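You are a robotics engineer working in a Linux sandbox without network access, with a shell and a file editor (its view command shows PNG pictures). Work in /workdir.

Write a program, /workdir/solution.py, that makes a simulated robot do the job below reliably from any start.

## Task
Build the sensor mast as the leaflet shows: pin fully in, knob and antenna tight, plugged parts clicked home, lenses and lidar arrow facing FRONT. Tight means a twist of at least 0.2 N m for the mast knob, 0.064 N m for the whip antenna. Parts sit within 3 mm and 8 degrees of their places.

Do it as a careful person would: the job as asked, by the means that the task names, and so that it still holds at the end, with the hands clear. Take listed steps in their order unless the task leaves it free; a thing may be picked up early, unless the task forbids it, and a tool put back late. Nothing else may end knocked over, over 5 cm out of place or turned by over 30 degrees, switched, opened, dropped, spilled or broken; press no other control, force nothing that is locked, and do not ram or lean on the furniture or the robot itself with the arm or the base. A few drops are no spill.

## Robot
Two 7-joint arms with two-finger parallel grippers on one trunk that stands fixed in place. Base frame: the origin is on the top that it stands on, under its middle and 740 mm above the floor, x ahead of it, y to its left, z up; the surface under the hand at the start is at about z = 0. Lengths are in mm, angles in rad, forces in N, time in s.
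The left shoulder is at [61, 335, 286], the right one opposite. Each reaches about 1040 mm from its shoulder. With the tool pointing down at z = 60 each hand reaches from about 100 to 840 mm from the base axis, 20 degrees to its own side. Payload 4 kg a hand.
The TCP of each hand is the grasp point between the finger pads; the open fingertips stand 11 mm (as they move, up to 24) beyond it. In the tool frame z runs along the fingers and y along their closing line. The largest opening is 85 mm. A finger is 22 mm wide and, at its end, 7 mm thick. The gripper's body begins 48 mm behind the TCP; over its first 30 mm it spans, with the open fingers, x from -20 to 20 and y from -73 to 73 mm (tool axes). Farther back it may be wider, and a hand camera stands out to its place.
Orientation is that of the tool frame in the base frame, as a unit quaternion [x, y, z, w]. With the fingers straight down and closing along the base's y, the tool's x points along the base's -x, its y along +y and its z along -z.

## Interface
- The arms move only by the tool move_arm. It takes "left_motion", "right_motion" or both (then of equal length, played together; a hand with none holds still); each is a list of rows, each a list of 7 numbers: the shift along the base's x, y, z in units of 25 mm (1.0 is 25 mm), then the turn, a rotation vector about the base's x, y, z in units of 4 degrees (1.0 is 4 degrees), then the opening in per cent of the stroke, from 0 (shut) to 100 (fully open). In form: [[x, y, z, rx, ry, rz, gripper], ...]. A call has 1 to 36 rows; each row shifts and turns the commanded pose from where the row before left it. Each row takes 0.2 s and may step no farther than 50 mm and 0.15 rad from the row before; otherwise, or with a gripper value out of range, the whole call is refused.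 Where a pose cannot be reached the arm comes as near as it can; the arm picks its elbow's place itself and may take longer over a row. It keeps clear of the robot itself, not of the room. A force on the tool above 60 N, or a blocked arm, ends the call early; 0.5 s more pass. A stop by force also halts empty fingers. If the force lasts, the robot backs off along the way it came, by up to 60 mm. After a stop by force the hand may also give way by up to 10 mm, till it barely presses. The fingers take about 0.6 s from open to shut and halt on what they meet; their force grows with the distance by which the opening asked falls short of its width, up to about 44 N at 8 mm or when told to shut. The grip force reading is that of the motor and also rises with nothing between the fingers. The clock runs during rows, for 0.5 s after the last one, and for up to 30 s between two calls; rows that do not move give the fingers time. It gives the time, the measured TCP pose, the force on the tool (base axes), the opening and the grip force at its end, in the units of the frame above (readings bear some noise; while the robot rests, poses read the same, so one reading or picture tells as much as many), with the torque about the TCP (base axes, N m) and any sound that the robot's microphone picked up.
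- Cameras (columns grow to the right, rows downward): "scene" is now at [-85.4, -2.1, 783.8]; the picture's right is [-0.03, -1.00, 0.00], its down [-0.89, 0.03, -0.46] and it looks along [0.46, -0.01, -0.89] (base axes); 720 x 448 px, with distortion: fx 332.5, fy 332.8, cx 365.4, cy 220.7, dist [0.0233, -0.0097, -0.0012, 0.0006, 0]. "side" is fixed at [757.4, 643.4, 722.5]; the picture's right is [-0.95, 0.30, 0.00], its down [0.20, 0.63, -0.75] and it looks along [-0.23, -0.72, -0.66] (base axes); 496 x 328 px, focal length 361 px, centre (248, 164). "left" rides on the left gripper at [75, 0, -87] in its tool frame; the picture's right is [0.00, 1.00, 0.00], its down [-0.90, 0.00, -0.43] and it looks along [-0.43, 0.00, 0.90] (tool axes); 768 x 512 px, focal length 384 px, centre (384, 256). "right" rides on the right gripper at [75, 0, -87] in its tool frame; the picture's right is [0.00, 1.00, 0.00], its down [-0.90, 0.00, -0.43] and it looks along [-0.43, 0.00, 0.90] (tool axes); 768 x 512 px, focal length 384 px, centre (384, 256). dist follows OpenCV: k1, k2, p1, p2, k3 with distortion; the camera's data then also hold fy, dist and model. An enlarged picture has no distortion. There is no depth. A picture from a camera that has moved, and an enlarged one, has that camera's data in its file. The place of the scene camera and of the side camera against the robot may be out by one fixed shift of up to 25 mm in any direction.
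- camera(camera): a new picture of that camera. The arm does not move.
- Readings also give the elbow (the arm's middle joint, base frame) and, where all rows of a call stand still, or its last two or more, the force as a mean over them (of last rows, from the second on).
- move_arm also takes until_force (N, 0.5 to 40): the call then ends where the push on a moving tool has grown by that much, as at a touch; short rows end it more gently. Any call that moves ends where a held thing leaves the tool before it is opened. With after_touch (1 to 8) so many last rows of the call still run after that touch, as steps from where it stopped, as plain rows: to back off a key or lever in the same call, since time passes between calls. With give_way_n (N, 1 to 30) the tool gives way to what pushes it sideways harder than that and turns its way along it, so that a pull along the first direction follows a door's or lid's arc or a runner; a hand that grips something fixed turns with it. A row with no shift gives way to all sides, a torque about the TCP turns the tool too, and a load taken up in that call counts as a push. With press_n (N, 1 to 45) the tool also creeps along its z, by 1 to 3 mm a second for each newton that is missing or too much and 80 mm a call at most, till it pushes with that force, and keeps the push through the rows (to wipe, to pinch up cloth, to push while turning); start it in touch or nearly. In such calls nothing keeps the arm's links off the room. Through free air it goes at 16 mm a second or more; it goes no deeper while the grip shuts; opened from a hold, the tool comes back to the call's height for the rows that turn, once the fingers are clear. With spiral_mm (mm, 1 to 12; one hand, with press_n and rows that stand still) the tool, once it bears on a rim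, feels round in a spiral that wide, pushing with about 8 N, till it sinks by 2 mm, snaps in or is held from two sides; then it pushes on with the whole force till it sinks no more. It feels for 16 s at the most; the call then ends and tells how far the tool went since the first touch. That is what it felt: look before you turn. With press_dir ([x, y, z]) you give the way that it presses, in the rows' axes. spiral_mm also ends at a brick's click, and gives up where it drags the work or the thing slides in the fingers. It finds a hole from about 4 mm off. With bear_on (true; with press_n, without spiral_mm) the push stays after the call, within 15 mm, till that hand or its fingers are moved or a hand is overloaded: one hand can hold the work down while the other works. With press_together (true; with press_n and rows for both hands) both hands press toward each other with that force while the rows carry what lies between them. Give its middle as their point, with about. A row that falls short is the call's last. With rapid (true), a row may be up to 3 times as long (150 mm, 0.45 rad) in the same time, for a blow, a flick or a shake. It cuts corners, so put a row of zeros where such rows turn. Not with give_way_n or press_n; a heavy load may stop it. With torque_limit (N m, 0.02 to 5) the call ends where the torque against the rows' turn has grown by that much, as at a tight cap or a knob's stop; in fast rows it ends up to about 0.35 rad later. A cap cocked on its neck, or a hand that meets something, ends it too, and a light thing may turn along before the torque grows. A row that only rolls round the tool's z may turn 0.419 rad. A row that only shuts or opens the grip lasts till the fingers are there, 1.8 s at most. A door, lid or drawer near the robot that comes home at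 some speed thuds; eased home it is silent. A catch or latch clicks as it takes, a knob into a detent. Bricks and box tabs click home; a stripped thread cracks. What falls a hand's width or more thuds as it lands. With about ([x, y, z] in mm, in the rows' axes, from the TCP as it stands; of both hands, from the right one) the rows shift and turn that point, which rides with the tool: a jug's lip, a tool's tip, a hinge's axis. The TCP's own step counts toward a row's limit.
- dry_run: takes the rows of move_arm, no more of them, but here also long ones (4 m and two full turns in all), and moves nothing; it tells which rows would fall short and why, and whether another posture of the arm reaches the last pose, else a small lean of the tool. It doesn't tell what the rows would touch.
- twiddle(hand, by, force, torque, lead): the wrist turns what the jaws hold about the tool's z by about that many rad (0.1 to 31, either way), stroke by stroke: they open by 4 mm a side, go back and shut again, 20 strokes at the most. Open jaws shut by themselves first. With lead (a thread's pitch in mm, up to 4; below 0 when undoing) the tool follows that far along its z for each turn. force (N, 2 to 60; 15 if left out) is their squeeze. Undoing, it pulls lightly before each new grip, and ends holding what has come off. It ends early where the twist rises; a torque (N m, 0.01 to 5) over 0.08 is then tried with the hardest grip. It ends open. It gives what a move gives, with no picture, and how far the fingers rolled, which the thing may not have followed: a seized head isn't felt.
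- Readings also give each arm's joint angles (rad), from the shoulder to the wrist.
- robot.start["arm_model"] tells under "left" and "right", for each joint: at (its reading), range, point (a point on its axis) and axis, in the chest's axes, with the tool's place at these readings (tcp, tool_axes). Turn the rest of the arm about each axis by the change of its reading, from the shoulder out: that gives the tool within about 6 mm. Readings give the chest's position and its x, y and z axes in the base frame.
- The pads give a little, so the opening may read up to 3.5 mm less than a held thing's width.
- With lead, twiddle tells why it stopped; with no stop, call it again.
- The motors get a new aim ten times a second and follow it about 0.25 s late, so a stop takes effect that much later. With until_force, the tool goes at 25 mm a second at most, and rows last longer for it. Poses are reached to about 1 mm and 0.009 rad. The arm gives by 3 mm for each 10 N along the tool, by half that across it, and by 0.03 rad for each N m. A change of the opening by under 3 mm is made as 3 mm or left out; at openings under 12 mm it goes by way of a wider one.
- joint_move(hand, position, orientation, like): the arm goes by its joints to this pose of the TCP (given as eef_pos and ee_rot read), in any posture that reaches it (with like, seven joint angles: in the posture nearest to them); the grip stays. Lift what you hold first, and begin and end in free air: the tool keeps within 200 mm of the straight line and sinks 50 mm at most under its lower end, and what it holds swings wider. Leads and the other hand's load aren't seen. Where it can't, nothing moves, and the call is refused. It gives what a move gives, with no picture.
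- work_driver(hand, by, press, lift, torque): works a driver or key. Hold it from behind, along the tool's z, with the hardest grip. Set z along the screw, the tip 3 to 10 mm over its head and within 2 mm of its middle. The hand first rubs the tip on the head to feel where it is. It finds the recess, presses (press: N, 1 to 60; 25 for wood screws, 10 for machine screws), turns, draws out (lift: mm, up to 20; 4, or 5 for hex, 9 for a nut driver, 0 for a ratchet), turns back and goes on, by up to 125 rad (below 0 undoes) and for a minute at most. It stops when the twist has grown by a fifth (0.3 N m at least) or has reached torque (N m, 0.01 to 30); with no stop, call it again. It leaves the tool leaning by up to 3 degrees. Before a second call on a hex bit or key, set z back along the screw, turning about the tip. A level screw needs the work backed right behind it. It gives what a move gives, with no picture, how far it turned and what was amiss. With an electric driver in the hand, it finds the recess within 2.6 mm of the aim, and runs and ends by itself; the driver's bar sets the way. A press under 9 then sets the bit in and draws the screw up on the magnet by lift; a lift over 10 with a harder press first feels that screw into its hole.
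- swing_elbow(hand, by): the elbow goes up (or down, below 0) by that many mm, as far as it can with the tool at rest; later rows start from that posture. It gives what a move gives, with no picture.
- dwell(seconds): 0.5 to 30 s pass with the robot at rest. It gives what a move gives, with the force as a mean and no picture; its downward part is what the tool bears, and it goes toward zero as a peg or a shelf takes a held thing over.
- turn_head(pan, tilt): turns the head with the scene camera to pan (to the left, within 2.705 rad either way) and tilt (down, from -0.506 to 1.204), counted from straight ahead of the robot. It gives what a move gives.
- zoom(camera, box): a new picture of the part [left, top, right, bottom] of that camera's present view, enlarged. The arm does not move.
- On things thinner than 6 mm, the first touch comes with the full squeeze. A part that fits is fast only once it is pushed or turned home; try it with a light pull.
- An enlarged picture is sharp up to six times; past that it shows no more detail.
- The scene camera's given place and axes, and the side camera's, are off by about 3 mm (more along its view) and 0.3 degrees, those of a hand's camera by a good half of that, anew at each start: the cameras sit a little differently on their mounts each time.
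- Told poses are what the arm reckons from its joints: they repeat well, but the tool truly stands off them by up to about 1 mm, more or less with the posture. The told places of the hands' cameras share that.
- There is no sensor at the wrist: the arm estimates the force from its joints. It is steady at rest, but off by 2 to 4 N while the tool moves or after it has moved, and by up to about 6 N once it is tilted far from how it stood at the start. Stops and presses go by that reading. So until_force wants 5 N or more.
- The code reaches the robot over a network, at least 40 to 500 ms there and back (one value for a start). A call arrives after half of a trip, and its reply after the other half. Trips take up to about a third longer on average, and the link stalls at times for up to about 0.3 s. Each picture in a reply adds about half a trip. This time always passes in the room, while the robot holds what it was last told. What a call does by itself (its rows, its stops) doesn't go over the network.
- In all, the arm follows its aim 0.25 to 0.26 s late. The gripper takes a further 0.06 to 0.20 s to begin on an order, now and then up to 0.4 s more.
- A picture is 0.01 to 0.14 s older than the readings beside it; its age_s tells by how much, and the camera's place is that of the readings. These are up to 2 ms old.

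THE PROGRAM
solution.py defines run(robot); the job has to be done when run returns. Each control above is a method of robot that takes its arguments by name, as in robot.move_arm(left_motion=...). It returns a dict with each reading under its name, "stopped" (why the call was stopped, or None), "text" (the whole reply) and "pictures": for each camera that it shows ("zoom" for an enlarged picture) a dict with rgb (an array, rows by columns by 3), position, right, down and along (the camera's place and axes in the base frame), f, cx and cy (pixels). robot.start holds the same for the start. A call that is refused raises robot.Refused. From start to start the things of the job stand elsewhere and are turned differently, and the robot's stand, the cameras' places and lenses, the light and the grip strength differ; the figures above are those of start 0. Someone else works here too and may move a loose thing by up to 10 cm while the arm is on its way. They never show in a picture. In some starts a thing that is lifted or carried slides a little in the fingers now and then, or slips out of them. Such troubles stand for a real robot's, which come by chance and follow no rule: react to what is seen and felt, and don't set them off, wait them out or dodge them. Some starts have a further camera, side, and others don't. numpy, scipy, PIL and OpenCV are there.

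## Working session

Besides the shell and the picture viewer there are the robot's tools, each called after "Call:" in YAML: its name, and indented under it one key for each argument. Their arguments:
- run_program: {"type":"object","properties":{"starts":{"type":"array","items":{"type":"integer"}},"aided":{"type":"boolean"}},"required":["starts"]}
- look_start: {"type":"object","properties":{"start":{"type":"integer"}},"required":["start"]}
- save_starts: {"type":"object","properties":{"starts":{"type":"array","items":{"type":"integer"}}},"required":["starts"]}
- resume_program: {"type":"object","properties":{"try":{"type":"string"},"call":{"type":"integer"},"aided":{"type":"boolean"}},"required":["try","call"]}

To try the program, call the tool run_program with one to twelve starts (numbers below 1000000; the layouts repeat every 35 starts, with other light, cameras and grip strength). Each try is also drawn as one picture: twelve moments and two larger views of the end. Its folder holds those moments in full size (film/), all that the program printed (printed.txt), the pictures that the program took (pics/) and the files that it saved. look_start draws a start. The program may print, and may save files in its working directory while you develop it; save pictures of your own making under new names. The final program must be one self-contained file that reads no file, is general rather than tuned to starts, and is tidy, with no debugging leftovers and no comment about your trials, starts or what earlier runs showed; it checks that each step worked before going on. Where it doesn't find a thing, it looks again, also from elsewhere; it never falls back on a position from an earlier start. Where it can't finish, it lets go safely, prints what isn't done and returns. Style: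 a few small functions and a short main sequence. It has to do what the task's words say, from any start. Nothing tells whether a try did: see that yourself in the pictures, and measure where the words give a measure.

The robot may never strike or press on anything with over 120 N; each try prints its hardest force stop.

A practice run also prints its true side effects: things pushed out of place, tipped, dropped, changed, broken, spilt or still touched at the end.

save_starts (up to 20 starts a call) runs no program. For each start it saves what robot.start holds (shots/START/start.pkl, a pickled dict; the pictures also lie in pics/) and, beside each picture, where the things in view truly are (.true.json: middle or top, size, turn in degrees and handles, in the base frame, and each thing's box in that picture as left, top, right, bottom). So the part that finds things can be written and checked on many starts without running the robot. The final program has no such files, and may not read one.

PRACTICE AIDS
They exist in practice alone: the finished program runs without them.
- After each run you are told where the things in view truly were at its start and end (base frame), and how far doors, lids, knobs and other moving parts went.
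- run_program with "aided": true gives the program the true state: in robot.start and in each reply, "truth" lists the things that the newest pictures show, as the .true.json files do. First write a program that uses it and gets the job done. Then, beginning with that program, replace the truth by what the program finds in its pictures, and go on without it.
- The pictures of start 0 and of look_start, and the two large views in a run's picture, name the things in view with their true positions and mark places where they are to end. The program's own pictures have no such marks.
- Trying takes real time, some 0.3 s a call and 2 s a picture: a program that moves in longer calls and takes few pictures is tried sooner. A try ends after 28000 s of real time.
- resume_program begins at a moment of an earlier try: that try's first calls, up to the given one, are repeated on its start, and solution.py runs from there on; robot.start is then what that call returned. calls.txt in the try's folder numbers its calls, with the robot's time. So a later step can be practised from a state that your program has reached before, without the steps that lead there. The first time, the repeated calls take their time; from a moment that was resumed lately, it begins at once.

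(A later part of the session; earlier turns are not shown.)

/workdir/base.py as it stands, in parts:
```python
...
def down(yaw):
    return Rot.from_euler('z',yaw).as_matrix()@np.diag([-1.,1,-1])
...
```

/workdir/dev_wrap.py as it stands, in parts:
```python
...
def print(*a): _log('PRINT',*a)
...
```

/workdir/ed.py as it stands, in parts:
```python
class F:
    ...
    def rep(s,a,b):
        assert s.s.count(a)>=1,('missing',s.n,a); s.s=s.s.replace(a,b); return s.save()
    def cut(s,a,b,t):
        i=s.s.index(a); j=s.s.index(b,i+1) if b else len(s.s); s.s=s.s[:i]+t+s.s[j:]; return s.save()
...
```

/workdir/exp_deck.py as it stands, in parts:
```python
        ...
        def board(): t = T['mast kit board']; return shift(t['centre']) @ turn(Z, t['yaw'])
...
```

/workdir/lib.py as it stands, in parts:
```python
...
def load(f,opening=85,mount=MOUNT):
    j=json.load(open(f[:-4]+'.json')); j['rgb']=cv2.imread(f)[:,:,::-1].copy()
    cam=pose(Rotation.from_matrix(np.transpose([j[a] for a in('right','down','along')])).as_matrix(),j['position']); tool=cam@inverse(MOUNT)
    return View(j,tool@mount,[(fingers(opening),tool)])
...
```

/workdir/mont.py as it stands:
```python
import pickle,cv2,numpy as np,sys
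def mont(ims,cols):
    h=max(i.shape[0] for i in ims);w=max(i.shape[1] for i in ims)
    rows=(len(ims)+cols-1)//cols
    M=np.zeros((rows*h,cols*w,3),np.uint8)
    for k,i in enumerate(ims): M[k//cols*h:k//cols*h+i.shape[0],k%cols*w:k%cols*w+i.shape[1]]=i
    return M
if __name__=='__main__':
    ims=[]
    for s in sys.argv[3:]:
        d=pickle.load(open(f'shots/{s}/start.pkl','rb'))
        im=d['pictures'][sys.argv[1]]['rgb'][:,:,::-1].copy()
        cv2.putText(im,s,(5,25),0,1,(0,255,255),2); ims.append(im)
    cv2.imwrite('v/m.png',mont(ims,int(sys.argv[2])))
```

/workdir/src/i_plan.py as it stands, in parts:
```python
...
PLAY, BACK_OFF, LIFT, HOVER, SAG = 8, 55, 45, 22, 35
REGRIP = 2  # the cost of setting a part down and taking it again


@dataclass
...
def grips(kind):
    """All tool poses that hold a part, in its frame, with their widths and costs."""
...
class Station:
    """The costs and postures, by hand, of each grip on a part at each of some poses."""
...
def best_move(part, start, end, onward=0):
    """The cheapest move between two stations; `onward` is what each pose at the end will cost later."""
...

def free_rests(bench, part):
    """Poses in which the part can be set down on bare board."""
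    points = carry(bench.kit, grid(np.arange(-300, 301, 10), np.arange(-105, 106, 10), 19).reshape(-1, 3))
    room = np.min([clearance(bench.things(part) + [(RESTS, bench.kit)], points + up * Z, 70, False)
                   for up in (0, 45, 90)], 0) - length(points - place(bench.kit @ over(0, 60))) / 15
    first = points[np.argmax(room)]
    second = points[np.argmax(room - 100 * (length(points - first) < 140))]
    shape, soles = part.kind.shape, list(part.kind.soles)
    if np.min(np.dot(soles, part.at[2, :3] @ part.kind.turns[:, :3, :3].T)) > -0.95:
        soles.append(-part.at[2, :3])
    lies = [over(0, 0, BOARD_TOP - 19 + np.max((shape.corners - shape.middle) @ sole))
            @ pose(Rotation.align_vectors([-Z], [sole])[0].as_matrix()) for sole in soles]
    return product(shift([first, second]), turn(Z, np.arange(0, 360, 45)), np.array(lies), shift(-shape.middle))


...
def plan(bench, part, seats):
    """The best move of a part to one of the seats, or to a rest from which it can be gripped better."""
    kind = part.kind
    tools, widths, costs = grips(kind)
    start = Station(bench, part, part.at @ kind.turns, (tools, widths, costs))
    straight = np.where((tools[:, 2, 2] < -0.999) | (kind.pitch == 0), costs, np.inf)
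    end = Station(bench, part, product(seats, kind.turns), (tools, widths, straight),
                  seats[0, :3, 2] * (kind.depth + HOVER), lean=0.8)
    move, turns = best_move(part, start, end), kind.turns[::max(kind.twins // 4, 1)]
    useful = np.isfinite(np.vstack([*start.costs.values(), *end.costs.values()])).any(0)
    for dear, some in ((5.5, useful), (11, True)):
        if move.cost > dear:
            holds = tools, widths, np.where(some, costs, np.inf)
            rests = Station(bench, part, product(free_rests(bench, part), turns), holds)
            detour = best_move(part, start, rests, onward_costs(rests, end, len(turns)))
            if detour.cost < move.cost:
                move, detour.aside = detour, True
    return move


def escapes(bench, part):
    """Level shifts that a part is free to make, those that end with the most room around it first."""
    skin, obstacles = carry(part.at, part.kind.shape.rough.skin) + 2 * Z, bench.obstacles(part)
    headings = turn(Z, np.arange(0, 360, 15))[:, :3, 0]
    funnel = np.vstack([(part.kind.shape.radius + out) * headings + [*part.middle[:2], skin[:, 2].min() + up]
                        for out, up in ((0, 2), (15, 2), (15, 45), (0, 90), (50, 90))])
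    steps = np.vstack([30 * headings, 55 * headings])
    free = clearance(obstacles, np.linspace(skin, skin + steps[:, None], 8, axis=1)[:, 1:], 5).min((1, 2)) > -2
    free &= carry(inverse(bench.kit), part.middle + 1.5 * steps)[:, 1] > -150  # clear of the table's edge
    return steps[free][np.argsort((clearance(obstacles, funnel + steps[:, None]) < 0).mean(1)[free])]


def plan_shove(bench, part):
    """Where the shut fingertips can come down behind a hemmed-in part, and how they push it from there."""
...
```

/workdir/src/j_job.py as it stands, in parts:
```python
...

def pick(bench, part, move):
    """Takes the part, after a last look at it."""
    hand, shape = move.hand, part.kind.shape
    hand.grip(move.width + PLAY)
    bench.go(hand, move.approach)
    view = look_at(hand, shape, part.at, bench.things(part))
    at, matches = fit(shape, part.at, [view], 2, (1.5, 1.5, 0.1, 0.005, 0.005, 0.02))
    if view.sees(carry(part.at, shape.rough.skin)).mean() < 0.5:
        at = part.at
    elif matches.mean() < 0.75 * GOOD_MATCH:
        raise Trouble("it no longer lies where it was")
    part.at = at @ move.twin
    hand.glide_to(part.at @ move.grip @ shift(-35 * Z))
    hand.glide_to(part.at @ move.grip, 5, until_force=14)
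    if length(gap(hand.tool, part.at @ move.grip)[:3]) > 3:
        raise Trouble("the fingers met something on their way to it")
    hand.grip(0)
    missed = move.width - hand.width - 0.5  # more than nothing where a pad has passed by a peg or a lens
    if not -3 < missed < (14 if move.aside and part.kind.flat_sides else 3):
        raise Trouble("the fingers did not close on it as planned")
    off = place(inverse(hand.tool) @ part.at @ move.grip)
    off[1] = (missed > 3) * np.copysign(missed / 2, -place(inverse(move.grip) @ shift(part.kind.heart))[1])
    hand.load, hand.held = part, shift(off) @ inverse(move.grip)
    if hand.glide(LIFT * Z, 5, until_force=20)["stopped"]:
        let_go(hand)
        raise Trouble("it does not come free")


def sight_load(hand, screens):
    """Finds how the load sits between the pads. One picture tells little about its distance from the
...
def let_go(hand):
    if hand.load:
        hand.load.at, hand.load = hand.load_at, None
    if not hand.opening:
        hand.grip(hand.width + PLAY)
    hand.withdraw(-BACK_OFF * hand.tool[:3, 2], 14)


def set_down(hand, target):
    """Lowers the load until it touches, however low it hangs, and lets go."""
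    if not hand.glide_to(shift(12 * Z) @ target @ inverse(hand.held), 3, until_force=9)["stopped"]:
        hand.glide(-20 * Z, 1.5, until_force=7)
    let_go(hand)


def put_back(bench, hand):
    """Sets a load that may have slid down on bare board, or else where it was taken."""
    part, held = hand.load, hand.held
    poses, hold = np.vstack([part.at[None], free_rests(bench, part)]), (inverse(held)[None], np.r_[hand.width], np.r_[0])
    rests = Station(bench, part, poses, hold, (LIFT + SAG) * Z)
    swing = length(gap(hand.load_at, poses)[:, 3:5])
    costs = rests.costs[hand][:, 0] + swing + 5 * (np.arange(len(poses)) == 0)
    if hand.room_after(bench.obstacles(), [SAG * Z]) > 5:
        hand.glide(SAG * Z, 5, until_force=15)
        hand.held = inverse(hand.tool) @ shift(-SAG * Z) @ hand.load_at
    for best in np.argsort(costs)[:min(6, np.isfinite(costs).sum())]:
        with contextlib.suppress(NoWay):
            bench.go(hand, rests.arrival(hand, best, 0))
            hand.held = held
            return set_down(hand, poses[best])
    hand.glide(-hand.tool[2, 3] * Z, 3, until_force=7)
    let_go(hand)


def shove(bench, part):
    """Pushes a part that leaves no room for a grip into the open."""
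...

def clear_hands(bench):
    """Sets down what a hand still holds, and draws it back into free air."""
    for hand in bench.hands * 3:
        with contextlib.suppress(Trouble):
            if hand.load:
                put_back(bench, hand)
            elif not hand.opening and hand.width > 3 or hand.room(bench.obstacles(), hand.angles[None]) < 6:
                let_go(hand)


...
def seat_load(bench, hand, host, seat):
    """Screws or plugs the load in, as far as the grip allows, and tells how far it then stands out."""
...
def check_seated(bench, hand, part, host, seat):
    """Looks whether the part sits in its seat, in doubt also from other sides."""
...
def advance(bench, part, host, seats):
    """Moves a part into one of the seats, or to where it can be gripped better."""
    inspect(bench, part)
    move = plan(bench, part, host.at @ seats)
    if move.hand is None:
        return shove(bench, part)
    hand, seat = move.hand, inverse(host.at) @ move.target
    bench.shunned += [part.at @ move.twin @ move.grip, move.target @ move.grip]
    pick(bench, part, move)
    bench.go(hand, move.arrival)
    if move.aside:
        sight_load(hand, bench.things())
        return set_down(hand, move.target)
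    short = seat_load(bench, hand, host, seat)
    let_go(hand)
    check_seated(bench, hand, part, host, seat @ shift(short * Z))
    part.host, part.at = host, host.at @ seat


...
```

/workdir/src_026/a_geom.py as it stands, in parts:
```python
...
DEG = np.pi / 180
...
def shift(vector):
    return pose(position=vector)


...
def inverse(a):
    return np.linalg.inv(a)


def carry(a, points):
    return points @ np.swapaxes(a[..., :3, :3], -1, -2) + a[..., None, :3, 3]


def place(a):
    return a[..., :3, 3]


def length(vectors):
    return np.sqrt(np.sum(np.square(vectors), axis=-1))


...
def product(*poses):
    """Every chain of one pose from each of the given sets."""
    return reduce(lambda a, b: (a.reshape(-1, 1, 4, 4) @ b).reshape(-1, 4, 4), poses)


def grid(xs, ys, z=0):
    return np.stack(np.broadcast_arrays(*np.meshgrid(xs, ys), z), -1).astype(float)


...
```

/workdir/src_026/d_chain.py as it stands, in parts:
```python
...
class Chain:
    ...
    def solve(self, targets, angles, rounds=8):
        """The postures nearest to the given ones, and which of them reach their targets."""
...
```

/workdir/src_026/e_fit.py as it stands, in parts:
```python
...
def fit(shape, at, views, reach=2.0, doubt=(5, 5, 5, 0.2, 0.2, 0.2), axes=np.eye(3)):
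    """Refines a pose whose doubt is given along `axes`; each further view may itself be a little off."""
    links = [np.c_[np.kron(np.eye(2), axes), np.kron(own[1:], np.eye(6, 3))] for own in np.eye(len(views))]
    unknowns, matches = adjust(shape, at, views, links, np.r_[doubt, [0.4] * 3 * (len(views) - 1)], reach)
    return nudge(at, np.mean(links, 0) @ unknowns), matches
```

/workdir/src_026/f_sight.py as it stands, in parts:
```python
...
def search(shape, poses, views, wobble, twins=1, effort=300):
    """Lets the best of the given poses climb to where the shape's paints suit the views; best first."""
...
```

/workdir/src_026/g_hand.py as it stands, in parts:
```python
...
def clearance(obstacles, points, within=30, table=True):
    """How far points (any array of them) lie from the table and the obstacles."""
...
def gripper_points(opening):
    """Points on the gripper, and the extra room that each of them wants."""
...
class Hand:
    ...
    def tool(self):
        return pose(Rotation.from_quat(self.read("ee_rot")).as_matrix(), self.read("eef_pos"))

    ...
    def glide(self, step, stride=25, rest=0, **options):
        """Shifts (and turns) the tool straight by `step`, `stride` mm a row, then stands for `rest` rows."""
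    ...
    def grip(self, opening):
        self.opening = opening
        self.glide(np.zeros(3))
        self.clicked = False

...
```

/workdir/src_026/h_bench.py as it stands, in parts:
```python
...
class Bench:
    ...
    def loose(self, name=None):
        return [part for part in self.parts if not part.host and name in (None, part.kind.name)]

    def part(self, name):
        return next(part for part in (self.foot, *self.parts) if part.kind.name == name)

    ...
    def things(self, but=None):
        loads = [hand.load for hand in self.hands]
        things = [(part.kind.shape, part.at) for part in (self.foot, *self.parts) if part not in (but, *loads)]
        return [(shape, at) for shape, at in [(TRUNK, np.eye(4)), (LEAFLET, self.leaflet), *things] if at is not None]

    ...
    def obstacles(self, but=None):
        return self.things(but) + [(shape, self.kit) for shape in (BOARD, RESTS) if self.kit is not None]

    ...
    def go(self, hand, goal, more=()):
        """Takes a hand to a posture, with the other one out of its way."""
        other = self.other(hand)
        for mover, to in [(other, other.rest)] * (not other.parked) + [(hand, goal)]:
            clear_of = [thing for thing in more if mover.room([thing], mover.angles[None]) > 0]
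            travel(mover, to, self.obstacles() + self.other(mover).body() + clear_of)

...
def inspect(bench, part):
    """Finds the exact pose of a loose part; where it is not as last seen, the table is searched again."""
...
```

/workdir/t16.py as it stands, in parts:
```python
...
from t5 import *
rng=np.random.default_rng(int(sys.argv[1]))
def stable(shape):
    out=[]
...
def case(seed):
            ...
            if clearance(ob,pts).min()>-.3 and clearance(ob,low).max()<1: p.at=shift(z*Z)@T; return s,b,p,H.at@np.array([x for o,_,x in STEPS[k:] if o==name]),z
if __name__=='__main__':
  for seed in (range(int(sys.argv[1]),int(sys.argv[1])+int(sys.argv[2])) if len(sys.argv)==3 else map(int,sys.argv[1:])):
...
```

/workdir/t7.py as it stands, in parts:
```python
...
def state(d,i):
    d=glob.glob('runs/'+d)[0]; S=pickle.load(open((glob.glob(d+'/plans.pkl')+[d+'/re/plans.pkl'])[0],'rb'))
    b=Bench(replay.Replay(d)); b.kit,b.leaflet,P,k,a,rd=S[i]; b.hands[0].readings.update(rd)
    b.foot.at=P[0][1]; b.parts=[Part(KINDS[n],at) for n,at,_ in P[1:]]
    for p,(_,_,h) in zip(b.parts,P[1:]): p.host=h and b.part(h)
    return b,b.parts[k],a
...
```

View /workdir/v/m.png

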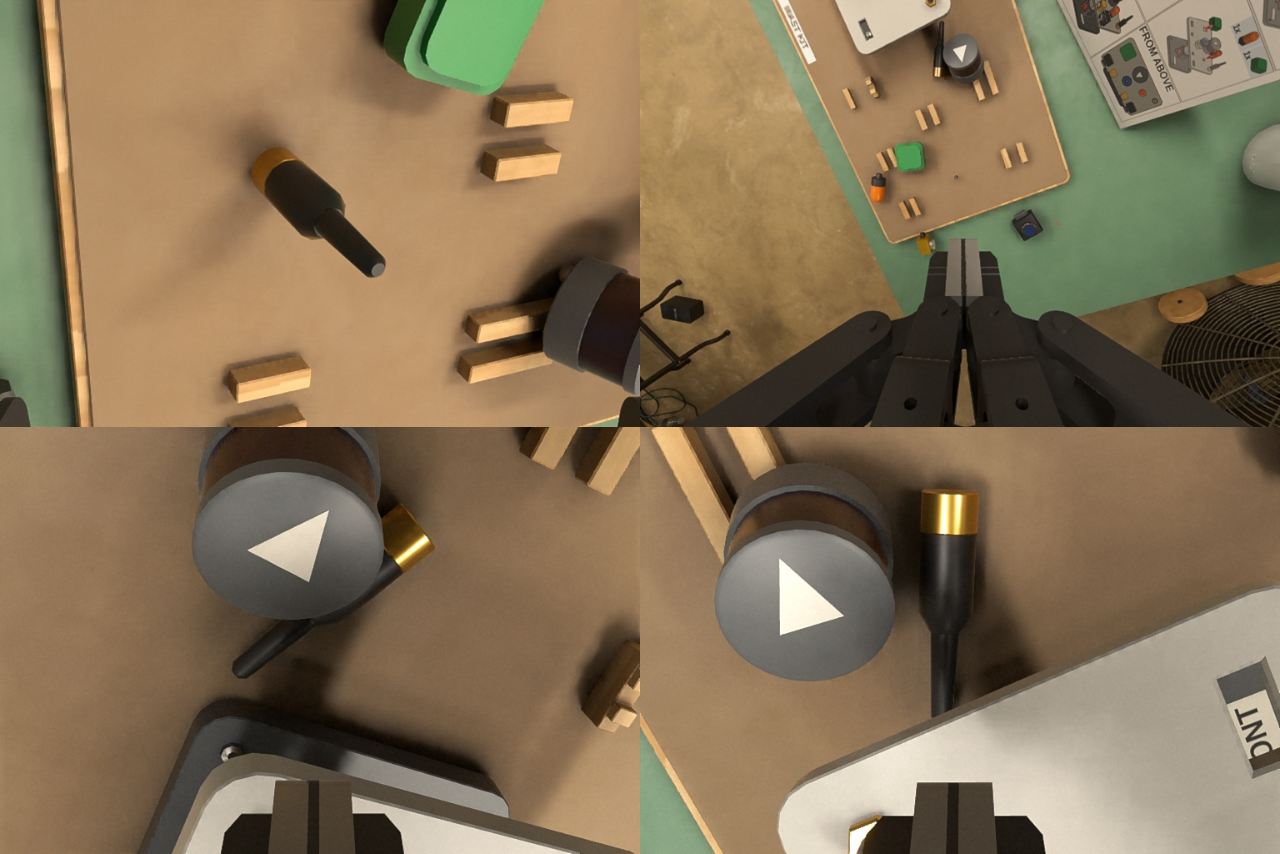

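```bash
cd /workdir && cat ed.py && cat > e4.py <<'EOF'
from ed import F
F('i_plan').rep('''def free_rests(bench, part):
    """Poses in which the part can be set down on bare board."""
    points = carry(bench.kit, grid(np.arange(-300, 301, 10), np.arange(-105, 106, 10), 19).reshape(-1, 3))
''','''def free_rests(bench, part, far_from=0):
    """Poses in which the part can be set down on bare board."""
    points = carry(bench.kit, grid(np.arange(-300, 301, 10), np.arange(-105, 106, 10), 19).reshape(-1, 3))
    points = points[length(points - far_from) > NEAR + 20]
''')
F('i_plan').rep('''REGRIP = 2  # the cost of setting a part down and taking it again
''','''REGRIP = 2  # the cost of setting a part down and taking it again
NEAR = 110  # a part whose middle lies within so many mm of another's may be in the way of a grip on it
''')
F('i_plan').rep('''def escapes(bench, part):
    """Level shifts that a part is free to make, those that end with the most room around it first."""
''','''def plan_removal(bench, part, point):
    """The best move of a part to a rest far from a point."""
    holds, turns = grips(part.kind), part.kind.turns
    rests = product(free_rests(bench, part, point), turns[::max(len(turns) // 4, 1)])
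    tumble = length(rests[:, 2, :3] - (part.at @ turns)[:, None, 2, :3]).min(0)
    start, end = (Station(bench, part, poses, holds) for poses in (part.at @ turns, rests))
    return replace(best_move(part, start, end, REGRIP * tumble), aside=True)


def escapes(bench, part):
    """Level shifts that a part is free to make, those that end with the most room around it first."""
''')
F('j_job').rep('''def pick(bench, part, move):
    """Takes the part, after a last look at it."""
    hand, shape = move.hand, part.kind.shape
    hand.grip(move.width + PLAY)
    bench.go(hand, move.approach)
''','''def set_out(bench, hand, opening, goal):
    """Draws empty fingers back until they have room to take an opening, and goes to a posture with it."""
    sweep = np.vstack([gripper_points(round(width))[0] for width in np.linspace(hand.width, opening, 5)])
    backs = np.outer(np.arange(0, 61, 10), -hand.tool[:3, 2])
    back = backs[np.argmax(clearance(bench.obstacles(), carry(shift(backs) @ hand.tool, sweep), 8).min(1))]
    if back.any():
        hand.glide(back, 14)
    hand.grip(opening)
    bench.go(hand, goal)


def pick(bench, part, move):
    """Takes the part, after a last look at it."""
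    hand, shape = move.hand, part.kind.shape
    set_out(bench, hand, move.width + PLAY, move.approach)
''')
F('j_job').rep('''    hand.grip(0)
    bench.go(hand, move.approach)
''','''    set_out(bench, hand, 0, move.approach)
''')
F('j_job').rep('''    hand.grip(0)
    bench.go(hand, move.arrival)
''','''    set_out(bench, hand, 0, move.arrival)
''')
F('j_job').rep('''def clear_hands(bench):''','''def make_room(bench, part):
    """Sets aside a loose neighbour of a part that cannot be gripped; failing that, the part is pushed."""
    point = part.middle
    near = [other for other in bench.loose() if other.at is not None and 0 < length(other.middle - point) < NEAR]
    for other in sorted(near, key=lambda other: length(other.middle - point)):
        inspect(bench, other)
        move = plan_removal(bench, other, point)
        if move.hand:
            return bring(bench, other, move)
        inspect(bench, part)
    shove(bench, part)


def clear_hands(bench):''')
F('j_job').rep('''def put_back(bench, hand):''','''def bring(bench, part, move):
    """Takes a part to its target; at a rest it is set down."""
    bench.shunned += [part.at @ move.twin @ move.grip, move.target @ move.grip]
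    pick(bench, part, move)
    bench.go(move.hand, move.arrival)
    if move.aside:
        sight_load(move.hand, bench.things())
        set_down(move.hand, move.target)


def put_back(bench, hand):''')
F('j_job').rep('''        return shove(bench, part)
    hand, seat = move.hand, inverse(host.at) @ move.target
    bench.shunned += [part.at @ move.twin @ move.grip, move.target @ move.grip]
    pick(bench, part, move)
    bench.go(hand, move.arrival)
    if move.aside:
        sight_load(hand, bench.things())
        return set_down(hand, move.target)
    short = seat_load(bench, hand, host, seat)
    let_go(hand)
    check_seated(bench, hand, part, host, seat @ shift(short * Z))
    part.host, part.at = host, host.at @ seat
''','''        return make_room(bench, part)
    hand, seat = move.hand, inverse(host.at) @ move.target
    bring(bench, part, move)
    if not move.aside:
        short = seat_load(bench, hand, host, seat)
        let_go(hand)
        check_seated(bench, hand, part, host, seat @ shift(short * Z))
        part.host, part.at = host, host.at @ seat
''')
F('i_plan').rep('''                move, detour.aside = detour, True
''','''                move = replace(detour, aside=True)
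''')
EOF
python e4.py; cat src/a_geom.py; cat lib.py
```

```text
class F:
    def __init__(s,n): s.n=n if '.' in n else f'/workdir/src/{n}.py'; s.s=open(s.n).read()
    def rep(s,a,b):
        assert s.s.count(a)>=1,('missing',s.n,a); s.s=s.s.replace(a,b); return s.save()
    def cut(s,a,b,t):
        i=s.s.index(a); j=s.s.index(b,i+1) if b else len(s.s); s.s=s.s[:i]+t+s.s[j:]; return s.save()
    def save(s): open(s.n,'w').write(s.s); return s
"""Builds the sensor mast: finds each part with the hand cameras, plans a grip and fits it."""
import contextlib
import itertools
from dataclasses import dataclass
from functools import cached_property, lru_cache, reduce

import cv2
import numpy as np
from scipy.spatial import ConvexHull
from scipy.spatial.transform import Rotation

# ------------------------------------------------------------------ poses (4 x 4, mm)

X, Y, Z = np.eye(3)
DEG = np.pi / 180


def pose(rotation=np.eye(3), position=(0, 0, 0)):
    out = np.zeros(np.broadcast_shapes(np.shape(rotation)[:-2], np.shape(position)[:-1]) + (4, 4))
    out[..., :3, :3], out[..., :3, 3], out[..., 3, 3] = rotation, position, 1
    return out


def shift(vector):
    return pose(position=vector)


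def over(x, y, z=0):
    return shift([x, y, z])


def turn(axis, degrees):
    return pose(Rotation.from_rotvec(np.multiply.outer(np.multiply(degrees, DEG), axis)).as_matrix())


def inverse(a):
    return np.linalg.inv(a)


def carry(a, points):
    return points @ np.swapaxes(a[..., :3, :3], -1, -2) + a[..., None, :3, 3]


def place(a):
    return a[..., :3, 3]


def length(vectors):
    return np.sqrt(np.sum(np.square(vectors), axis=-1))


def unit(vectors):
    return vectors / np.maximum(length(vectors), 1e-9)[..., None]


def between(points, low, high):
    inside = (points > low) & (points < high)
    return inside[..., 0] & inside[..., 1] & inside[..., -1]


def gap(a, b):
    """The shift and the turn, in base axes, that lead from pose a to pose b."""
    spin = b[..., :3, :3] @ np.swapaxes(a[..., :3, :3], -1, -2)
    spin = Rotation.from_matrix(spin.reshape(-1, 3, 3)).as_rotvec().reshape(spin.shape[:-1])
    return np.concatenate([place(b) - place(a), spin], axis=-1)


def nudge(a, step):
    """Pose a after a shift and, if the step has one, a turn about its own origin, both in base axes."""
    if step.shape[-1] == 3:
        return shift(step) @ a
    return pose(Rotation.from_rotvec(step[..., 3:]).as_matrix() @ a[..., :3, :3], place(a) + step[..., :3])


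def product(*poses):
    """Every chain of one pose from each of the given sets."""
    return reduce(lambda a, b: (a.reshape(-1, 1, 4, 4) @ b).reshape(-1, 4, 4), poses)


def grid(xs, ys, z=0):
    return np.stack(np.broadcast_arrays(*np.meshgrid(xs, ys), z), -1).astype(float)


LEANS = turn(Z, np.arange(120) * 137.508) @ turn(Y, np.arccos(np.linspace(1, -1, 120)) / DEG)
DIRECTIONS = LEANS[:, :3, 2]


import glob,os,pickle,json,sys,time
for _f in sorted(glob.glob('/workdir/src/*.py')): exec(compile(open(_f).read(),_f,'exec'))
from mont import mont
np.set_printoptions(precision=2,suppress=True,linewidth=200)
def draw(shape,at,v,size=384,zoom=.58):
    im=(255*(np.clip(v.rgb[:,:,::-1],0,255)/255)**.7).astype('u1').copy()
    p,_=shape.edges_seen(place(inverse(at)@v.camera)); p=carry(at,p); px=v.project(p[v.sees(p)])
    if len(px)<3: px=np.array([[0,0],[768,512.]])
    c=(px.min(0)+px.max(0))/2; r=(px.max(0)-px.min(0)).max()*zoom; k=size/2/r
    im=cv2.warpAffine(im,np.array([[k,0,size/2-k*c[0]],[0,k,size/2-k*c[1]]]),(size,size))
    for x,y in (px-c)*k+size/2: cv2.circle(im,(int(round(x)),int(round(y))),1,(255,0,255),-1)
    return im
NAMES={'square mast':'mast','lock pin':'pin','sensor deck':'deck','mast knob':'knob','whip antenna':'antenna','mast lidar':'lidar','status beacon':'beacon','position receiver':'receiver','head lamp':'lamp','mast camera':'camera'}
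def load(f,opening=85,mount=MOUNT):
    j=json.load(open(f[:-4]+'.json')); j['rgb']=cv2.imread(f)[:,:,::-1].copy()
    cam=pose(Rotation.from_matrix(np.transpose([j[a] for a in('right','down','along')])).as_matrix(),j['position']); tool=cam@inverse(MOUNT)
    return View(j,tool@mount,[(fingers(opening),tool)])
def truth_of(s):
    out={}
    for f in glob.glob(f'/workdir/shots/{s%35}/pics/*.true.json'):
        t=json.load(open(f))
        for x in (t if isinstance(t,list) else t['things']): out[(x['name'],tuple(x['centre']))]=x
    return list(out.values())
def label(im,t):
    cv2.putText(im,t,(3,14),0,.45,(0,0,0),3); cv2.putText(im,t,(3,14),0,.45,(0,255,255),1); return im
def unpack(p):
    return View(dict(rgb=cv2.imdecode(p['png'],1),f=p['f'],cx=p['c'][0],cy=p['c'][1]),p['camera'],[(globals()[s.upper()] if isinstance(s,str) else fingers(s),a) for s,a in p['screens']])
def grabs(pat,who=None,name=None):
    for f in sorted(glob.glob(f'/workdir/runs/{pat}/grab.pkl')):
        if os.path.getsize(f):
            for r in pickle.load(open(f,'rb')):
                if who in(None,r['who']) and name in(None,r['name']): yield {**r,'run':f.split('/')[-2],'views':[unpack(p) for p in r['views']]}
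```

```bash
cd /workdir && export OMP_NUM_THREADS=1; python - <<'EOF'
from ed import F
f=F('a_geom')
if 'replace' not in f.s: f.rep('from dataclasses import dataclass','from dataclasses import dataclass, replace')
F('t16.py').cut("if __name__=='__main__':",None,'''def solve(b,p,seats):
    out=[]
    for n in range(8):
        m=plan(b,p,seats)
        if n==7: out.append('FAIL'); break
        if m.hand is None:
            for o in sorted([o for o in b.loose() if o.at is not None and 0<length(o.middle-p.middle)<NEAR],key=lambda o:length(o.middle-p.middle)):
                m=plan_removal(b,o,p.middle); out.append(f'rm:{o.kind.name}{m.cost:.0f}')
                if m.hand: o.at=m.target; break
            if m.hand: continue
            try: m,st=plan_shove(b,p)
            except Trouble: out.append('FAIL'); break
            out.append(f'drag{(st@b.kit[:3,:3])[:2].round()}t{np.arccos(-m.grip[2,2])/DEG:.0f}'); p.at=shift(st)@p.at; continue
        out.append(f'{"*"*m.aside}{m.cost:.0f}'); p.at=m.target
        if not m.aside: break
    return out
if __name__=='__main__':
  for seed in (range(int(sys.argv[1]),int(sys.argv[1])+int(sys.argv[2])) if len(sys.argv)==3 else map(int,sys.argv[1:])):
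    s,b,p,seats,z=case(seed); t0=time.time()
    print(f'{seed} L{s} {p.kind.name} z{z} {place(inverse(b.kit)@shift(p.middle))[:2].round()} up {p.at[2,:3].round(1)}',*solve(b,p,seats),f'{time.time()-t0:.0f}s',flush=True)
''').rep("rng=np.random.default_rng(int(sys.argv[1]))\n","")
EOF
cat > t29.py <<'EOF'
from t7 import *
from t16 import solve
for i in sys.argv[2:]:
    b,p,a=state(sys.argv[1],int(i)); print(i,place(inverse(b.kit)@shift(p.middle)),*solve(b,p,a[0]),flush=True)
EOF
(timeout 500 python t29.py 026_start70 6 9 > o1.txt 2>&1 & timeout 500 python t29.py 026_start70 14 19 > o2.txt 2>&1; wait); cat o1.txt o2.txt
```

```text
6 [114.15  37.61  18.81] rm:lidar1 *10 *5 1
9 [89.73 56.46 18.23] rm:lidar1 *12 *6 1
14 [96.45 48.26 20.19] rm:lidar1 drag[-0. 62.]t32 *13 *6 1
19 [95.67 74.05 19.73] rm:lidar1 drag[-0. 37.]t32 *12 *6 1
```

```bash
cd /workdir && export OMP_NUM_THREADS=1; cat ctx.sh; ./ctx.sh 026_start78 'not where it was' 6 3 | cut -c1-200; ./ctx.sh 026_start71 'met something' 8 2 | cut -c1-200; grep -h "sight_host" runs/02[236]_*/log.txt | awk '{print substr($4,2), substr($5,2), $3}' | sort -n | head -12
```

```text
#!/bin/sh
# ctx.sh RUN 'pattern' before after
grep -B${3:-6} -A${4:-0} "$2" runs/$1/log.txt | sed "s/move_ //; s/{.until_force.: /uf/; s/ t[0-9]* / /; s/stopped //; s/([a-z]* hand): //; s/{'M.*\]}//; s/\.0\b//g" | cut -c1-${W:-135}
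  #252 l joint   p [632.4 78.2 260.2] F [0 -0 1] w 21.4  
  #253 l joint   p [538.1 130.4 259.8] F [1 1 0] w 21.4  
  #254 l joint   p [489.6 148.8 269.6] F [-0 1 -0] w 21.4  
  #255 l joint   p [442.3 182.3 259.9] F [-0 1 0] w 21.4  
  #256 l joint   p [442.3 182.2 169.7] F [1 2 0] w 21.4  
   fit92 sight_host deck m0.28 n271 d [0.5 1.9 0.9] [-0.2 -0.2 -2.7] mid [499.7 181.5 110.5] tilt [1]
PRINT beacon: the deck is not where it was
  #258 l [0 0 35] uf15} p [443.1 182.4 205.4] F [1 3 -1] w 21.4  
  #259 l joint   p [443.1 183 295.5] F [-1 3 -2] w 21.4  
  #260 l joint   p [503.8 186.4 290.6] F [-0 3 -0] w 21.4  
   fit32 inspect deck m0.80 n1 d [0.2 -0.7 -0.7] [-0.1 -0.1 0.1] mid [516 -438.3 29.6] tilt [0]
PLAN deck cost 1.3 right  w 32 tilts 0 0 tip [0 0 1] cpu 1.7
  #78 r [0 0 0]  p [439.9 -492 216.5] F [2 0 0] w 40.3  
  #79 r joint   p [469.1 -471.3 158] F [0 -0 2] w 40.3  
  #80 r joint   p [529.9 -438.2 112.3] F [-2 1 3] w 40  
   fit34 pick deck m0.91 n345 d [0.5 0.1 -0.2] [-0 -0 0] mid [516.5 -438.3 29.5] tilt [0]
  #82 r [0.5 0.1 -20.2]  p [530 -438.1 91.9] F [-1 0 2] w 40  
  #83 r [0 -0 -35] uf14} p [535.4 -438.3 65.6] F [3 -1 15] w 41.7  
PRINT deck: the fingers met something on their way to it
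  #84 r [4.9 -0 8.4]  p [535.3 -438.4 66.6] F [-0 -1 4] w 40.3  
  #85 r [-1.2 0.1 55]  p [534.3 -438.1 120.7] F [0 -1 2] w 40  
0.12 372 deck
0.28 271 deck
0.32 346 deck
0.33 288 deck
0.37 185 deck
0.37 282 deck
0.41 347 deck
0.42 208 deck
0.43 258 deck
0.44 336 deck
0.45 161 deck
0.46 272 deck
```

```bash
cd /workdir && cat src/e_fit.py src/f_sight.py
```

```text
# ------------------------------------------------------------------ fitting shapes to pictures

# Each paint as normal spreads of log(red / green), log(green / blue) and log(green): means, then widths.
PAINTS = {
    BOARD_PAINT: [(0.2, 0.32, 4.95, 0.035, 0.045, 0.18), (0.22, 0.33, 4.7, 0.04, 0.055, 0.28)],
    MAT: [(-0.2, 0.27, 5.0, 0.045, 0.045, 0.18), (-0.19, 0.28, 4.75, 0.055, 0.055, 0.28)],
    WOOD: [(0.22, 0.4, 5.1, 0.05, 0.06, 0.3)],
    BLACK: [(0.05, 0.1, 4.35, 0.04, 0.045, 0.25), (0.08, 0.2, 3.8, 0.1, 0.11, 0.22)],
    GREY: [(0.02, 0.08, 4.75, 0.035, 0.04, 0.22), (0.07, 0.14, 4.4, 0.07, 0.07, 0.3)],
    WHITE: [(0.04, 0.11, 5.42, 0.03, 0.045, 0.12), (0.05, 0.12, 5.25, 0.03, 0.045, 0.16)],
    STEEL: [(0.06, 0.13, 5.15, 0.05, 0.07, 0.28), (0.17, 0.28, 4.8, 0.08, 0.1, 0.3)],
    BRASS: [(0.38, 0.75, 4.4, 0.08, 0.15, 0.3), (0.17, 0.45, 5.15, 0.07, 0.17, 0.25)],
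    YELLOW: [(0.24, 1.3, 4.95, 0.08, 0.3, 0.32), (0.08, 0.65, 5.45, 0.07, 0.35, 0.13)],
    ORANGE: [(0.64, 1.5, 4.7, 0.07, 0.4, 0.28), (0.48, 0.7, 4.9, 0.1, 0.25, 0.25)],
    RED: [(1.05, 0.17, 4.25, 0.24, 0.07, 0.36)],
    GREEN: [(-0.76, 0.61, 4.85, 0.09, 0.06, 0.32), (-0.48, 0.47, 5.15, 0.12, 0.07, 0.18)],
    BLUE: [(-0.26, -0.27, 4.75, 0.09, 0.1, 0.36)],
    GLASS: [(-0.25, -0.42, 4.1, 0.09, 0.18, 0.3), (-0.12, -0.1, 4.2, 0.09, 0.12, 0.35), (0.1, 0.07, 4.2, 0.07, 0.07, 0.3)],
    PAPER: [(0.05, 0.12, 5.25, 0.03, 0.045, 0.18), (0.04, 0.11, 4.7, 0.06, 0.06, 0.4)]}


class View:
    """A picture, the pose of its camera and the things (shape, pose) that may stand in its way."""

    def __init__(self, picture, camera, screens=(), hand=None):
        self.rgb, self.focal, self.hand = picture["rgb"], picture["f"], hand
        self.centre = np.array([picture["cx"], picture["cy"]]) - 0.5
        self.camera, self.screens = camera, list(screens)
        self.logs = cv2.GaussianBlur(np.log(self.rgb + np.float32(12)), (0, 0), 1.1)
        self.reset()

    def reset(self, known=()):
        """Frees every second pixel for searches, but for those of the screens and of known things."""
        self.free = np.pad(np.ones_like(self.rgb[2:-2:2, 2:-2:2, 0]), 1)
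        for shape, at in [*self.screens, *known]:
            self.blank(shape, at)

    @cached_property
    def slopes(self):
        across, down = (cv2.Sobel(self.logs, -1, *order) / 8 for order in ((1, 0), (0, 1)))
        return np.dstack([(across * across).sum(2), (across * down).sum(2), (down * down).sum(2)])

    @cached_property
    def likeness(self):
        """For each paint and every second pixel: from -1 (looks like the table) to 1 (looks like that paint)."""
        red, green, blue = np.moveaxis(self.logs[::2, ::2], 2, 0)
        colour = np.stack([red - green, green - blue, green])
        chance = np.array([np.mean([np.exp(-0.5 * np.square((colour - spread[:3]) / spread[3:]).sum(0))
                                    / spread[3:].prod() for spread in np.float32(PAINTS[paint])[..., None, None]], 0)
                           for paint in sorted(PAINTS)])
        rest = np.tensordot([0.5, 0.35, 0.15], chance[:3], 1) + 0.03 * chance[3:].max(0) + 0.02
        return np.float32(np.clip(np.log(chance / rest + 1e-9) / 3, -1, 1))

    def blank(self, shape, at):
        """Leaves the pixels of a known thing out of all further searches."""
        for _, hull in shape.solids:
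            outline = cv2.convexHull(np.int32(self.project(carry(at, hull.points)) / 2 + 0.5))
            cv2.fillConvexPoly(self.free, outline, 0)
            cv2.polylines(self.free, [outline], True, 0, int(2.5 * self.scale(place(at))) + 1)

    def pixels(self, points, poses=np.eye(4)[None]):
        """Where the points fall in `free`, as flat indices, when each of the poses carries them."""
        lens = np.c_[np.diag([self.focal, self.focal, 0])[:, :2], [*self.centre + 1, 2], np.zeros(3)]
        chains = np.swapaxes(lens @ inverse(self.camera) @ poses, 0, 1).astype(np.float32, order="C")
        across, down, depth = chains @ np.float32(np.c_[points, np.ones(len(points))].T)
        depth, (rows, columns) = np.maximum(depth, 1), self.free.shape
        return np.int32(np.clip(down / depth, 0, rows - 1)) * columns + np.int32(np.clip(across / depth, 0, columns - 1))

    def project(self, points):
        local = (points - place(self.camera)) @ self.camera[:3, :3]
        return local[..., :2] / np.maximum(local[..., 2:], 1) * self.focal + self.centre

    def scale(self, point):
        """Pixels for each mm at a point."""
        return self.focal / max((point - place(self.camera)) @ self.camera[:3, 2], 30)

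    def sees(self, points):
        seen = between(self.project(points), 3, np.array(self.rgb.shape[1::-1]) - 4)
        for shape, at in self.screens:
            back = inverse(at)
            eye, local = place(back @ self.camera), carry(back, points)
            near = seen & (length(np.cross(unit(local - eye), shape.middle - eye)) < shape.radius)
            if near.any():
                seen[near] = ~shape.hides(eye, local[near]) & (shape.distance(local[near], 1) > -1)
        return seen


def sample(image, pixels):
    return cv2.remap(image, pixels.astype(np.float32), None, cv2.INTER_LINEAR)


def edge_pull(shape, at, view, reach):
    """How the picture's edges within about `reach` mm pull on a shape: the normal equations for a
    step of its pose, and how well each of its visible edge points is matched."""
    points, along = shape.edges_seen(place(inverse(at) @ view.camera))
    points, along = carry(at, points), along @ at[:3, :3].T
    seen = view.sees(points)
    if seen.sum() < 8:
        return np.zeros((6, 6)), np.zeros(6), np.zeros(1)
    points, along, scale = points[seen], along[seen], view.scale(points[seen].mean(0))
    pixels = view.project(points)
    normal = unit(view.project(points + 0.1 * along) - pixels)[:, ::-1] * [1, -1]
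    spread = max(reach * scale, 1.0)
    offsets = np.arange(-int(2.5 * spread) - 2, int(2.5 * spread) + 3)
    xx, xy, yy = np.moveaxis(sample(view.slopes, pixels[:, None] + normal[:, None] * offsets[:, None]), 2, 0)
    energy = xx * normal[:, :1] ** 2 + 2 * xy * normal[:, :1] * normal[:, 1:] + yy * normal[:, 1:] ** 2
    slope = np.sqrt(np.maximum(4 * energy - 3 * (xx + yy), 0))
    before, peak, after = slope[:, :-2], slope[:, 1:-1], slope[:, 2:]
    where = offsets[1:-1] + np.clip((after - before) / np.maximum(4 * peak - 2 * before - 2 * after, 1e-9), -1, 1)
    weight = ((peak > before) & (peak >= after)) * peak ** 3 / (peak ** 3 + 0.022 ** 3)
    weight = weight * np.exp(-0.5 * (where / spread) ** 2)
    total = weight.sum(1)
    miss = (weight * where).sum(1) / (total + 1e-9) / scale
    pull = np.stack([np.sum((view.project(points + 0.1 * axis) - pixels) * normal, 1) for axis in (X, Y, Z)], 1)
    jac = np.c_[pull, np.cross(points - place(at), pull)] * 10 / scale
    trust = total / (total + 0.15) / (0.3 + reach) ** 2
    return jac.T @ (jac * trust[:, None]), jac.T @ (trust * miss), weight.max(1)


def adjust(shape, at, views, links, doubt, reach):
    """Finds unknowns of the given doubt that bring the shape onto the edges of all views; each view's
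    link turns the unknowns into a step of the pose. Gives them and how well each edge point matches."""
    unknowns, prior = np.zeros(len(doubt)), np.diag(1 / np.square(doubt))
    for now in [*np.geomspace(reach, 0.25, int(4 * np.log2(reach / 0.25)) + 2), 0.25]:
        pulls = [edge_pull(shape, nudge(at, link @ unknowns), view, now) for view, link in zip(views, links)]
        matrix = prior + sum(link.T @ pull[0] @ link for pull, link in zip(pulls, links))
        vector = sum(link.T @ pull[1] for pull, link in zip(pulls, links)) - prior @ unknowns
        unknowns += np.linalg.solve(matrix, vector)
    return unknowns, np.concatenate([pull[2] for pull in pulls])


def fit(shape, at, views, reach=2.0, doubt=(5, 5, 5, 0.2, 0.2, 0.2), axes=np.eye(3)):
    """Refines a pose whose doubt is given along `axes`; each further view may itself be a little off."""
    links = [np.c_[np.kron(np.eye(2), axes), np.kron(own[1:], np.eye(6, 3))] for own in np.eye(len(views))]
    unknowns, matches = adjust(shape, at, views, links, np.r_[doubt, [0.4] * 3 * (len(views) - 1)], reach)
    return nudge(at, np.mean(links, 0) @ unknowns), matches


# ------------------------------------------------------------------ recognising things

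ON_TABLE = (9, 9, 0.01, 1e-5, 1e-5, 0.1)  # the doubt about a thing that stands level at a known height
GOOD_MATCH, CLEAR_MATCH = 0.4, 0.55  # shares of a shape's edges that the pictures bear out


def paint_score(shape, poses, views):
    """For each pose, the area that the shape explains better than the table does, and its whole area."""
    total, back = np.zeros((2, len(poses))), inverse(poses)
    for view in views:
        pixels = view.pixels(shape.skin, poses)
        likeness = view.likeness.take(pixels + shape.paints * view.free.size) * view.free.take(pixels)
        area = shape.skin_seen(place(back @ view.camera))
        total += [np.sum(area * likeness, 1), area.sum(1)]
    return total


def distinct(poses, twins):
    """Which poses differ from all those before them."""
    z_alike, x_alike = (poses[:, :3, axis] @ poses[:, :3, axis].T for axis in (2, 0))
    x_alike = np.abs(np.sin(np.arccos(np.clip(x_alike, -1, 1)) * twins / 2)) < 0.13 * twins
    near = length(place(poses)[:, None] - place(poses)) < 10
    return ~np.triu((z_alike > 0.97) & x_alike & near, 1).any(0)


def storey(height):
    """About the height of what lies under a thing: the table or the mounted deck."""
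    return np.where(height > 100, DECK_TOP - 5, 0)


def search(shape, poses, views, wobble, twins=1, effort=300):
    """Lets the best of the given poses climb to where the shape's paints suit the views; best first."""
    dice, pivot = np.random.default_rng(0), shift(shape.middle)
    scores = np.concatenate([paint_score(shape.rough, batch, views)[0]
                             for batch in np.array_split(poses, len(poses) // 2000 + 1)])
    for keep, size in zip(np.geomspace(effort / 2, effort / 20, 14).astype(int), np.geomspace(1, 0.12, 14)):
        poses = poses[np.argsort(-scores)[:2 * keep]]
        poses = poses[distinct(poses, twins)][:keep]
        brood = 3 * effort // len(poses)
        steps = dice.normal(size=(len(poses) * brood, 6)) * wobble * size
        steps[::brood] = 0
        trials = nudge(np.repeat(poses @ pivot, brood, 0), steps) @ inverse(pivot)
        if wobble[2]:
            lowest = trials[:, 2, 3] + (trials[:, 2, :3] @ shape.corners.T).min(1)
            trials[:, 2, 3] += np.clip(lowest, storey(lowest) - 1, storey(lowest) + FOOT_TOP) - lowest
        scores = paint_score(shape, trials, views)[0]
        best = scores.reshape(-1, brood).argmax(1) + np.arange(len(poses)) * brood
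        poses, scores = trials[best], scores[best]
    poses = poses[np.argsort(-scores)]
    return poses[distinct(poses, twins)]


def best_fit(shape, poses, views, **options):
    """Fits from each pose; gives the fit that suits paints and edges best, and the share of its edges that match."""
    poses, matches = zip(*(fit(shape, at, views, **options) for at in poses))
    explained, whole = paint_score(shape, np.array(poses), views)
    edges = np.array([np.sum(match - 0.3) for match in matches]) / max(map(len, matches))
    best = np.argmax(explained / whole.max() + 1.5 * edges)
    return poses[best], matches[best].mean()


def settle(shape, at, match, views):
    """Takes a part that seems to lean only a little as level, where the views bear that out as well."""
    up, pivot = at[2, :3], shift(shape.middle)
    lean = pose(Rotation.align_vectors([up], [up * (np.repeat([length(up[:2]), abs(up[2])], [2, 1]) > 0.13)])[0].as_matrix())
    flat, matches = fit(shape, at @ pivot @ lean @ inverse(pivot), views, 1.5, (3, 3, 3, 1e-4, 1e-4, 0.1))
    return (flat, matches.mean()) if matches.mean() > 0.92 * match else (at, match)


def cross_hole(at, views):
    """Above 0 where the views show the mast's hole as this pose has it, below 0 where on the other faces."""
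    total, span = 0, np.arange(-3, 3.1, 0.5)
    for view, (sign, face) in itertools.product(views, zip((1, -1, 1, -1), at @ turn(Z, [0, 90, 180, 270]) @ MAST_HOLE)):
        points = carry(face, grid(span, span + 1, 0.3).reshape(-1, 3))
        squareness = unit(place(view.camera) - place(face)) @ face[:3, 2]
        if squareness > 0.15 and view.sees(points).all():
            contrast = sample(view.logs[..., 1], view.project(points).reshape(len(span), -1, 2)).std(1).mean()
            total += sign * squareness * np.log(contrast / 0.035 + 0.1)
    return total


def spots(kind, views, kit, heights):
    """Where on the table the views show a blot of the kind's paints, and how clearly; the clearest first."""
    found = []
    for height in heights:
        points = carry(kit, grid(np.arange(-520, 560, 3), np.arange(-230, 300, 3), height))
        marked, free = 0, np.float32(0.3)
        for view in views:
            pixels = view.pixels(points.reshape(-1, 3)).reshape(points.shape[:2])
            marked += (np.maximum(view.likeness[list(kind.marks)].max(0), 0) * view.free).take(pixels)
            free += view.free.take(pixels)
        inner, outer = (np.divide(*(cv2.GaussianBlur(image, (0, 0), kind.blot * size) for image in (marked, free)))
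                        for size in (0.2, 0.55))
        blots = inner - 1.3 * outer
        peaks = (blots == cv2.dilate(blots, np.ones((int(kind.blot) | 1,) * 2))) & (blots > 0.12)
        found += zip(blots[peaks], points[peaks])
    return sorted(found, key=lambda spot: -spot[0])


def guesses(kind, spot, views, effort=300):
    """The poses in which a part may rest on a level top at the spot."""
    poses = product(turn(Z, np.arange(0, 360, 15)), kind.shape.lies)
    poses[:, :3, 3] += (spot - place(poses @ shift(kind.heart))) * [1, 1, 0] + (storey(spot[2]) + 8) * Z
    return search(kind.shape, poses, views, [*[kind.shape.radius / 8] * 3, 0, 0, 0.15], kind.twins, effort)


def evidence(shape, at, views):
    """How well the views bear a pose out, by its paints, by its edges and by bare table around it."""
    total, count = 0, 0.7
    for view in views:
        seen = view.free.take(view.pixels(shape.rough.skin, at[None])).mean()
        explained, whole = paint_score(shape, at[None], [view])[:, 0]
        total, count = total + explained / whole + 2 * seen * (edge_pull(shape, at, view, 1.5)[2].mean() - 0.3), count + seen
    return total / count


def locate(kind, views, kit, doubted, upstairs):
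    """The rough pose of the likeliest part of a kind in views of the whole table, or None."""
    found = [(1, kit @ MAST_STAND)] if kind.shape is MAST else []
    heights = [*kind.heights, *[kind.heights[0] + DECK_TOP - BOARD_TOP] * upstairs]
    for clearness, spot in spots(kind, views, kit, heights)[:4 + len(doubted)]:
        near = [view for view in views if view.free.take(view.pixels(spot[None]))]
        if near:
            found.append((clearness, best_fit(kind.shape, guesses(kind, spot, near, 100)[:2], near)[0]))
    merits = [2 * clearness + evidence(kind.shape, at, views) - 0.6 * sum(length(place(at) - point) < 40 for point in doubted)
              for clearness, at in found]
    return found[np.argmax(merits)][1] if max(merits, default=0) > 0.7 else None


def recognise(kind, rough, views):
    """The pose of a part in close views, and the share of its edges that they bear out."""
    shape, heart = kind.shape, shift(kind.heart)
    resting = guesses(kind, place(rough @ heart), views)
    tumbled = product(shift(place(resting[0] @ heart)), LEANS, turn(Z, np.arange(0, 360 / kind.twins, 20)))
    tumbled = search(shape, tumbled @ inverse(heart), views, np.repeat([shape.radius / 8, 0.15], 3), kind.twins)
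    at, _ = best_fit(shape, [rough, *resting[:4], *tumbled[:4]], views)
    flips = at @ heart @ pose(Rotation.create_group("O").as_matrix()) @ inverse(heart)
    flips = search(shape, flips, views, np.repeat([shape.radius / 8, 0], 3), kind.twins, 160)
    at, match = settle(shape, *best_fit(shape, [at, *flips[:6]], views), views)
    return at @ turn(Z, 90 * (shape is MAST and cross_hole(at, views) < 0)), match


def find_standing(shape, views, pitch):
    """The likeliest poses of a large thing that stands upright somewhere on the table."""
    places = shift(grid(np.arange(50, 900, pitch), np.arange(-600, 600, pitch)))
    poses = product(places, turn(Z, np.arange(0, 360, 20)))
    return search(shape, poses, views, [pitch / 3, pitch / 3, 0, 0, 0, 0.1], effort=200)


def find_again(shape, at, views, reach):
    """The pose of a level thing that may have been pushed some way."""
    span = np.arange(-120, 121, 20)
    poses = product(at, shift(grid(span, span)), turn(Z, [-20, 0, 20]))
    rough = search(shape, poses, views, [7, 7, 0, 0, 0, 0.1], effort=100)[0]
    return best_fit(shape, [at, rough], views, reach=reach, doubt=ON_TABLE)[0]
```

```bash
cd /workdir && export OMP_NUM_THREADS=1; grep "sight_host deck m0.[0-3]\|sight_host deck m0.4[0-5]" runs/02[2-6]_*/log.txt | cut -c1-140; python - <<'EOF'
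import re,glob,pickle,cv2
from mont import mont
out=[]
for f in sorted(glob.glob('runs/02[2-6]_*/log.txt')):
    for l in open(f):
        m=re.search(r'fit(\d+) sight_host deck m(\S+)',l)
        if m and float(m[2])<.46: out.append(cv2.resize(cv2.imdecode(pickle.load(open(f[:-7]+'ims.pkl','rb'))[int(m[1])],1),(300,300)))
cv2.imwrite('v/m.png',mont(out,4))
EOF
```

```text
runs/022_start56/log.txt:   fit690 sight_host deck m0.41 n347 d [0.5 -4.8 -0.0] [-0.6 -0.3 -0.1] mid [580.0 -204.4 110.9] tilt [2]
runs/022_start63/log.txt:   fit816 sight_host deck m0.37 n282 d [-0.4 -0.8 0.9] [0.2 -0.5 0.6] mid [479.6 -15.0 111.4] tilt [1]
runs/022_start63/log.txt:   fit1000 sight_host deck m0.43 n258 d [-1.6 -0.3 0.3] [0.2 -0.4 0.3] mid [480.4 -14.8 111.7] tilt [1]
runs/022_start63/log.txt:   fit1038 sight_host deck m0.33 n288 d [-1.7 -0.1 0.3] [-0.7 -0.3 1.1] mid [478.9 -15.2 112.1] tilt [1]
runs/023_start56/log.txt:   fit120 sight_host deck m0.44 n336 d [0.7 -1.9 -0.3] [0.3 -0.2 -0.1] mid [579.8 -201.6 110.4] tilt [1]
runs/023_start56/log.txt:   fit188 sight_host deck m0.37 n185 d [0.6 5.2 0.0] [-0.2 -0.0 -1.0] mid [581.0 -195.5 111.3] tilt [1]
runs/023_start68/log.txt:   fit163 sight_host deck m0.42 n208 d [0.6 -0.9 -0.2] [-0.3 -0.0 0.6] mid [410.3 -14.3 111.1] tilt [0]
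runs/026_start59/log.txt:   fit64 sight_host deck m0.12 n372 d [0.6 -0.8 0.1] [0.2 0.1 -0.0] mid [482.6 -1.4 111.3] tilt [0]
runs/026_start75/log.txt:   fit91 sight_host deck m0.32 n346 d [-1.3 -0.9 -0.1] [0.7 -0.3 1.0] mid [478.8 -14.8 111.4] tilt [2]
runs/026_start78/log.txt:   fit92 sight_host deck m0.28 n271 d [0.5 1.9 0.9] [-0.2 -0.2 -2.7] mid [499.7 181.5 110.5] tilt [1]
runs/026_start79/log.txt:   fit163 sight_host deck m0.45 n161 d [0.3 0.6 -0.6] [-0.1 0.1 0.0] mid [482.0 -14.0 110.5] tilt [1]
```

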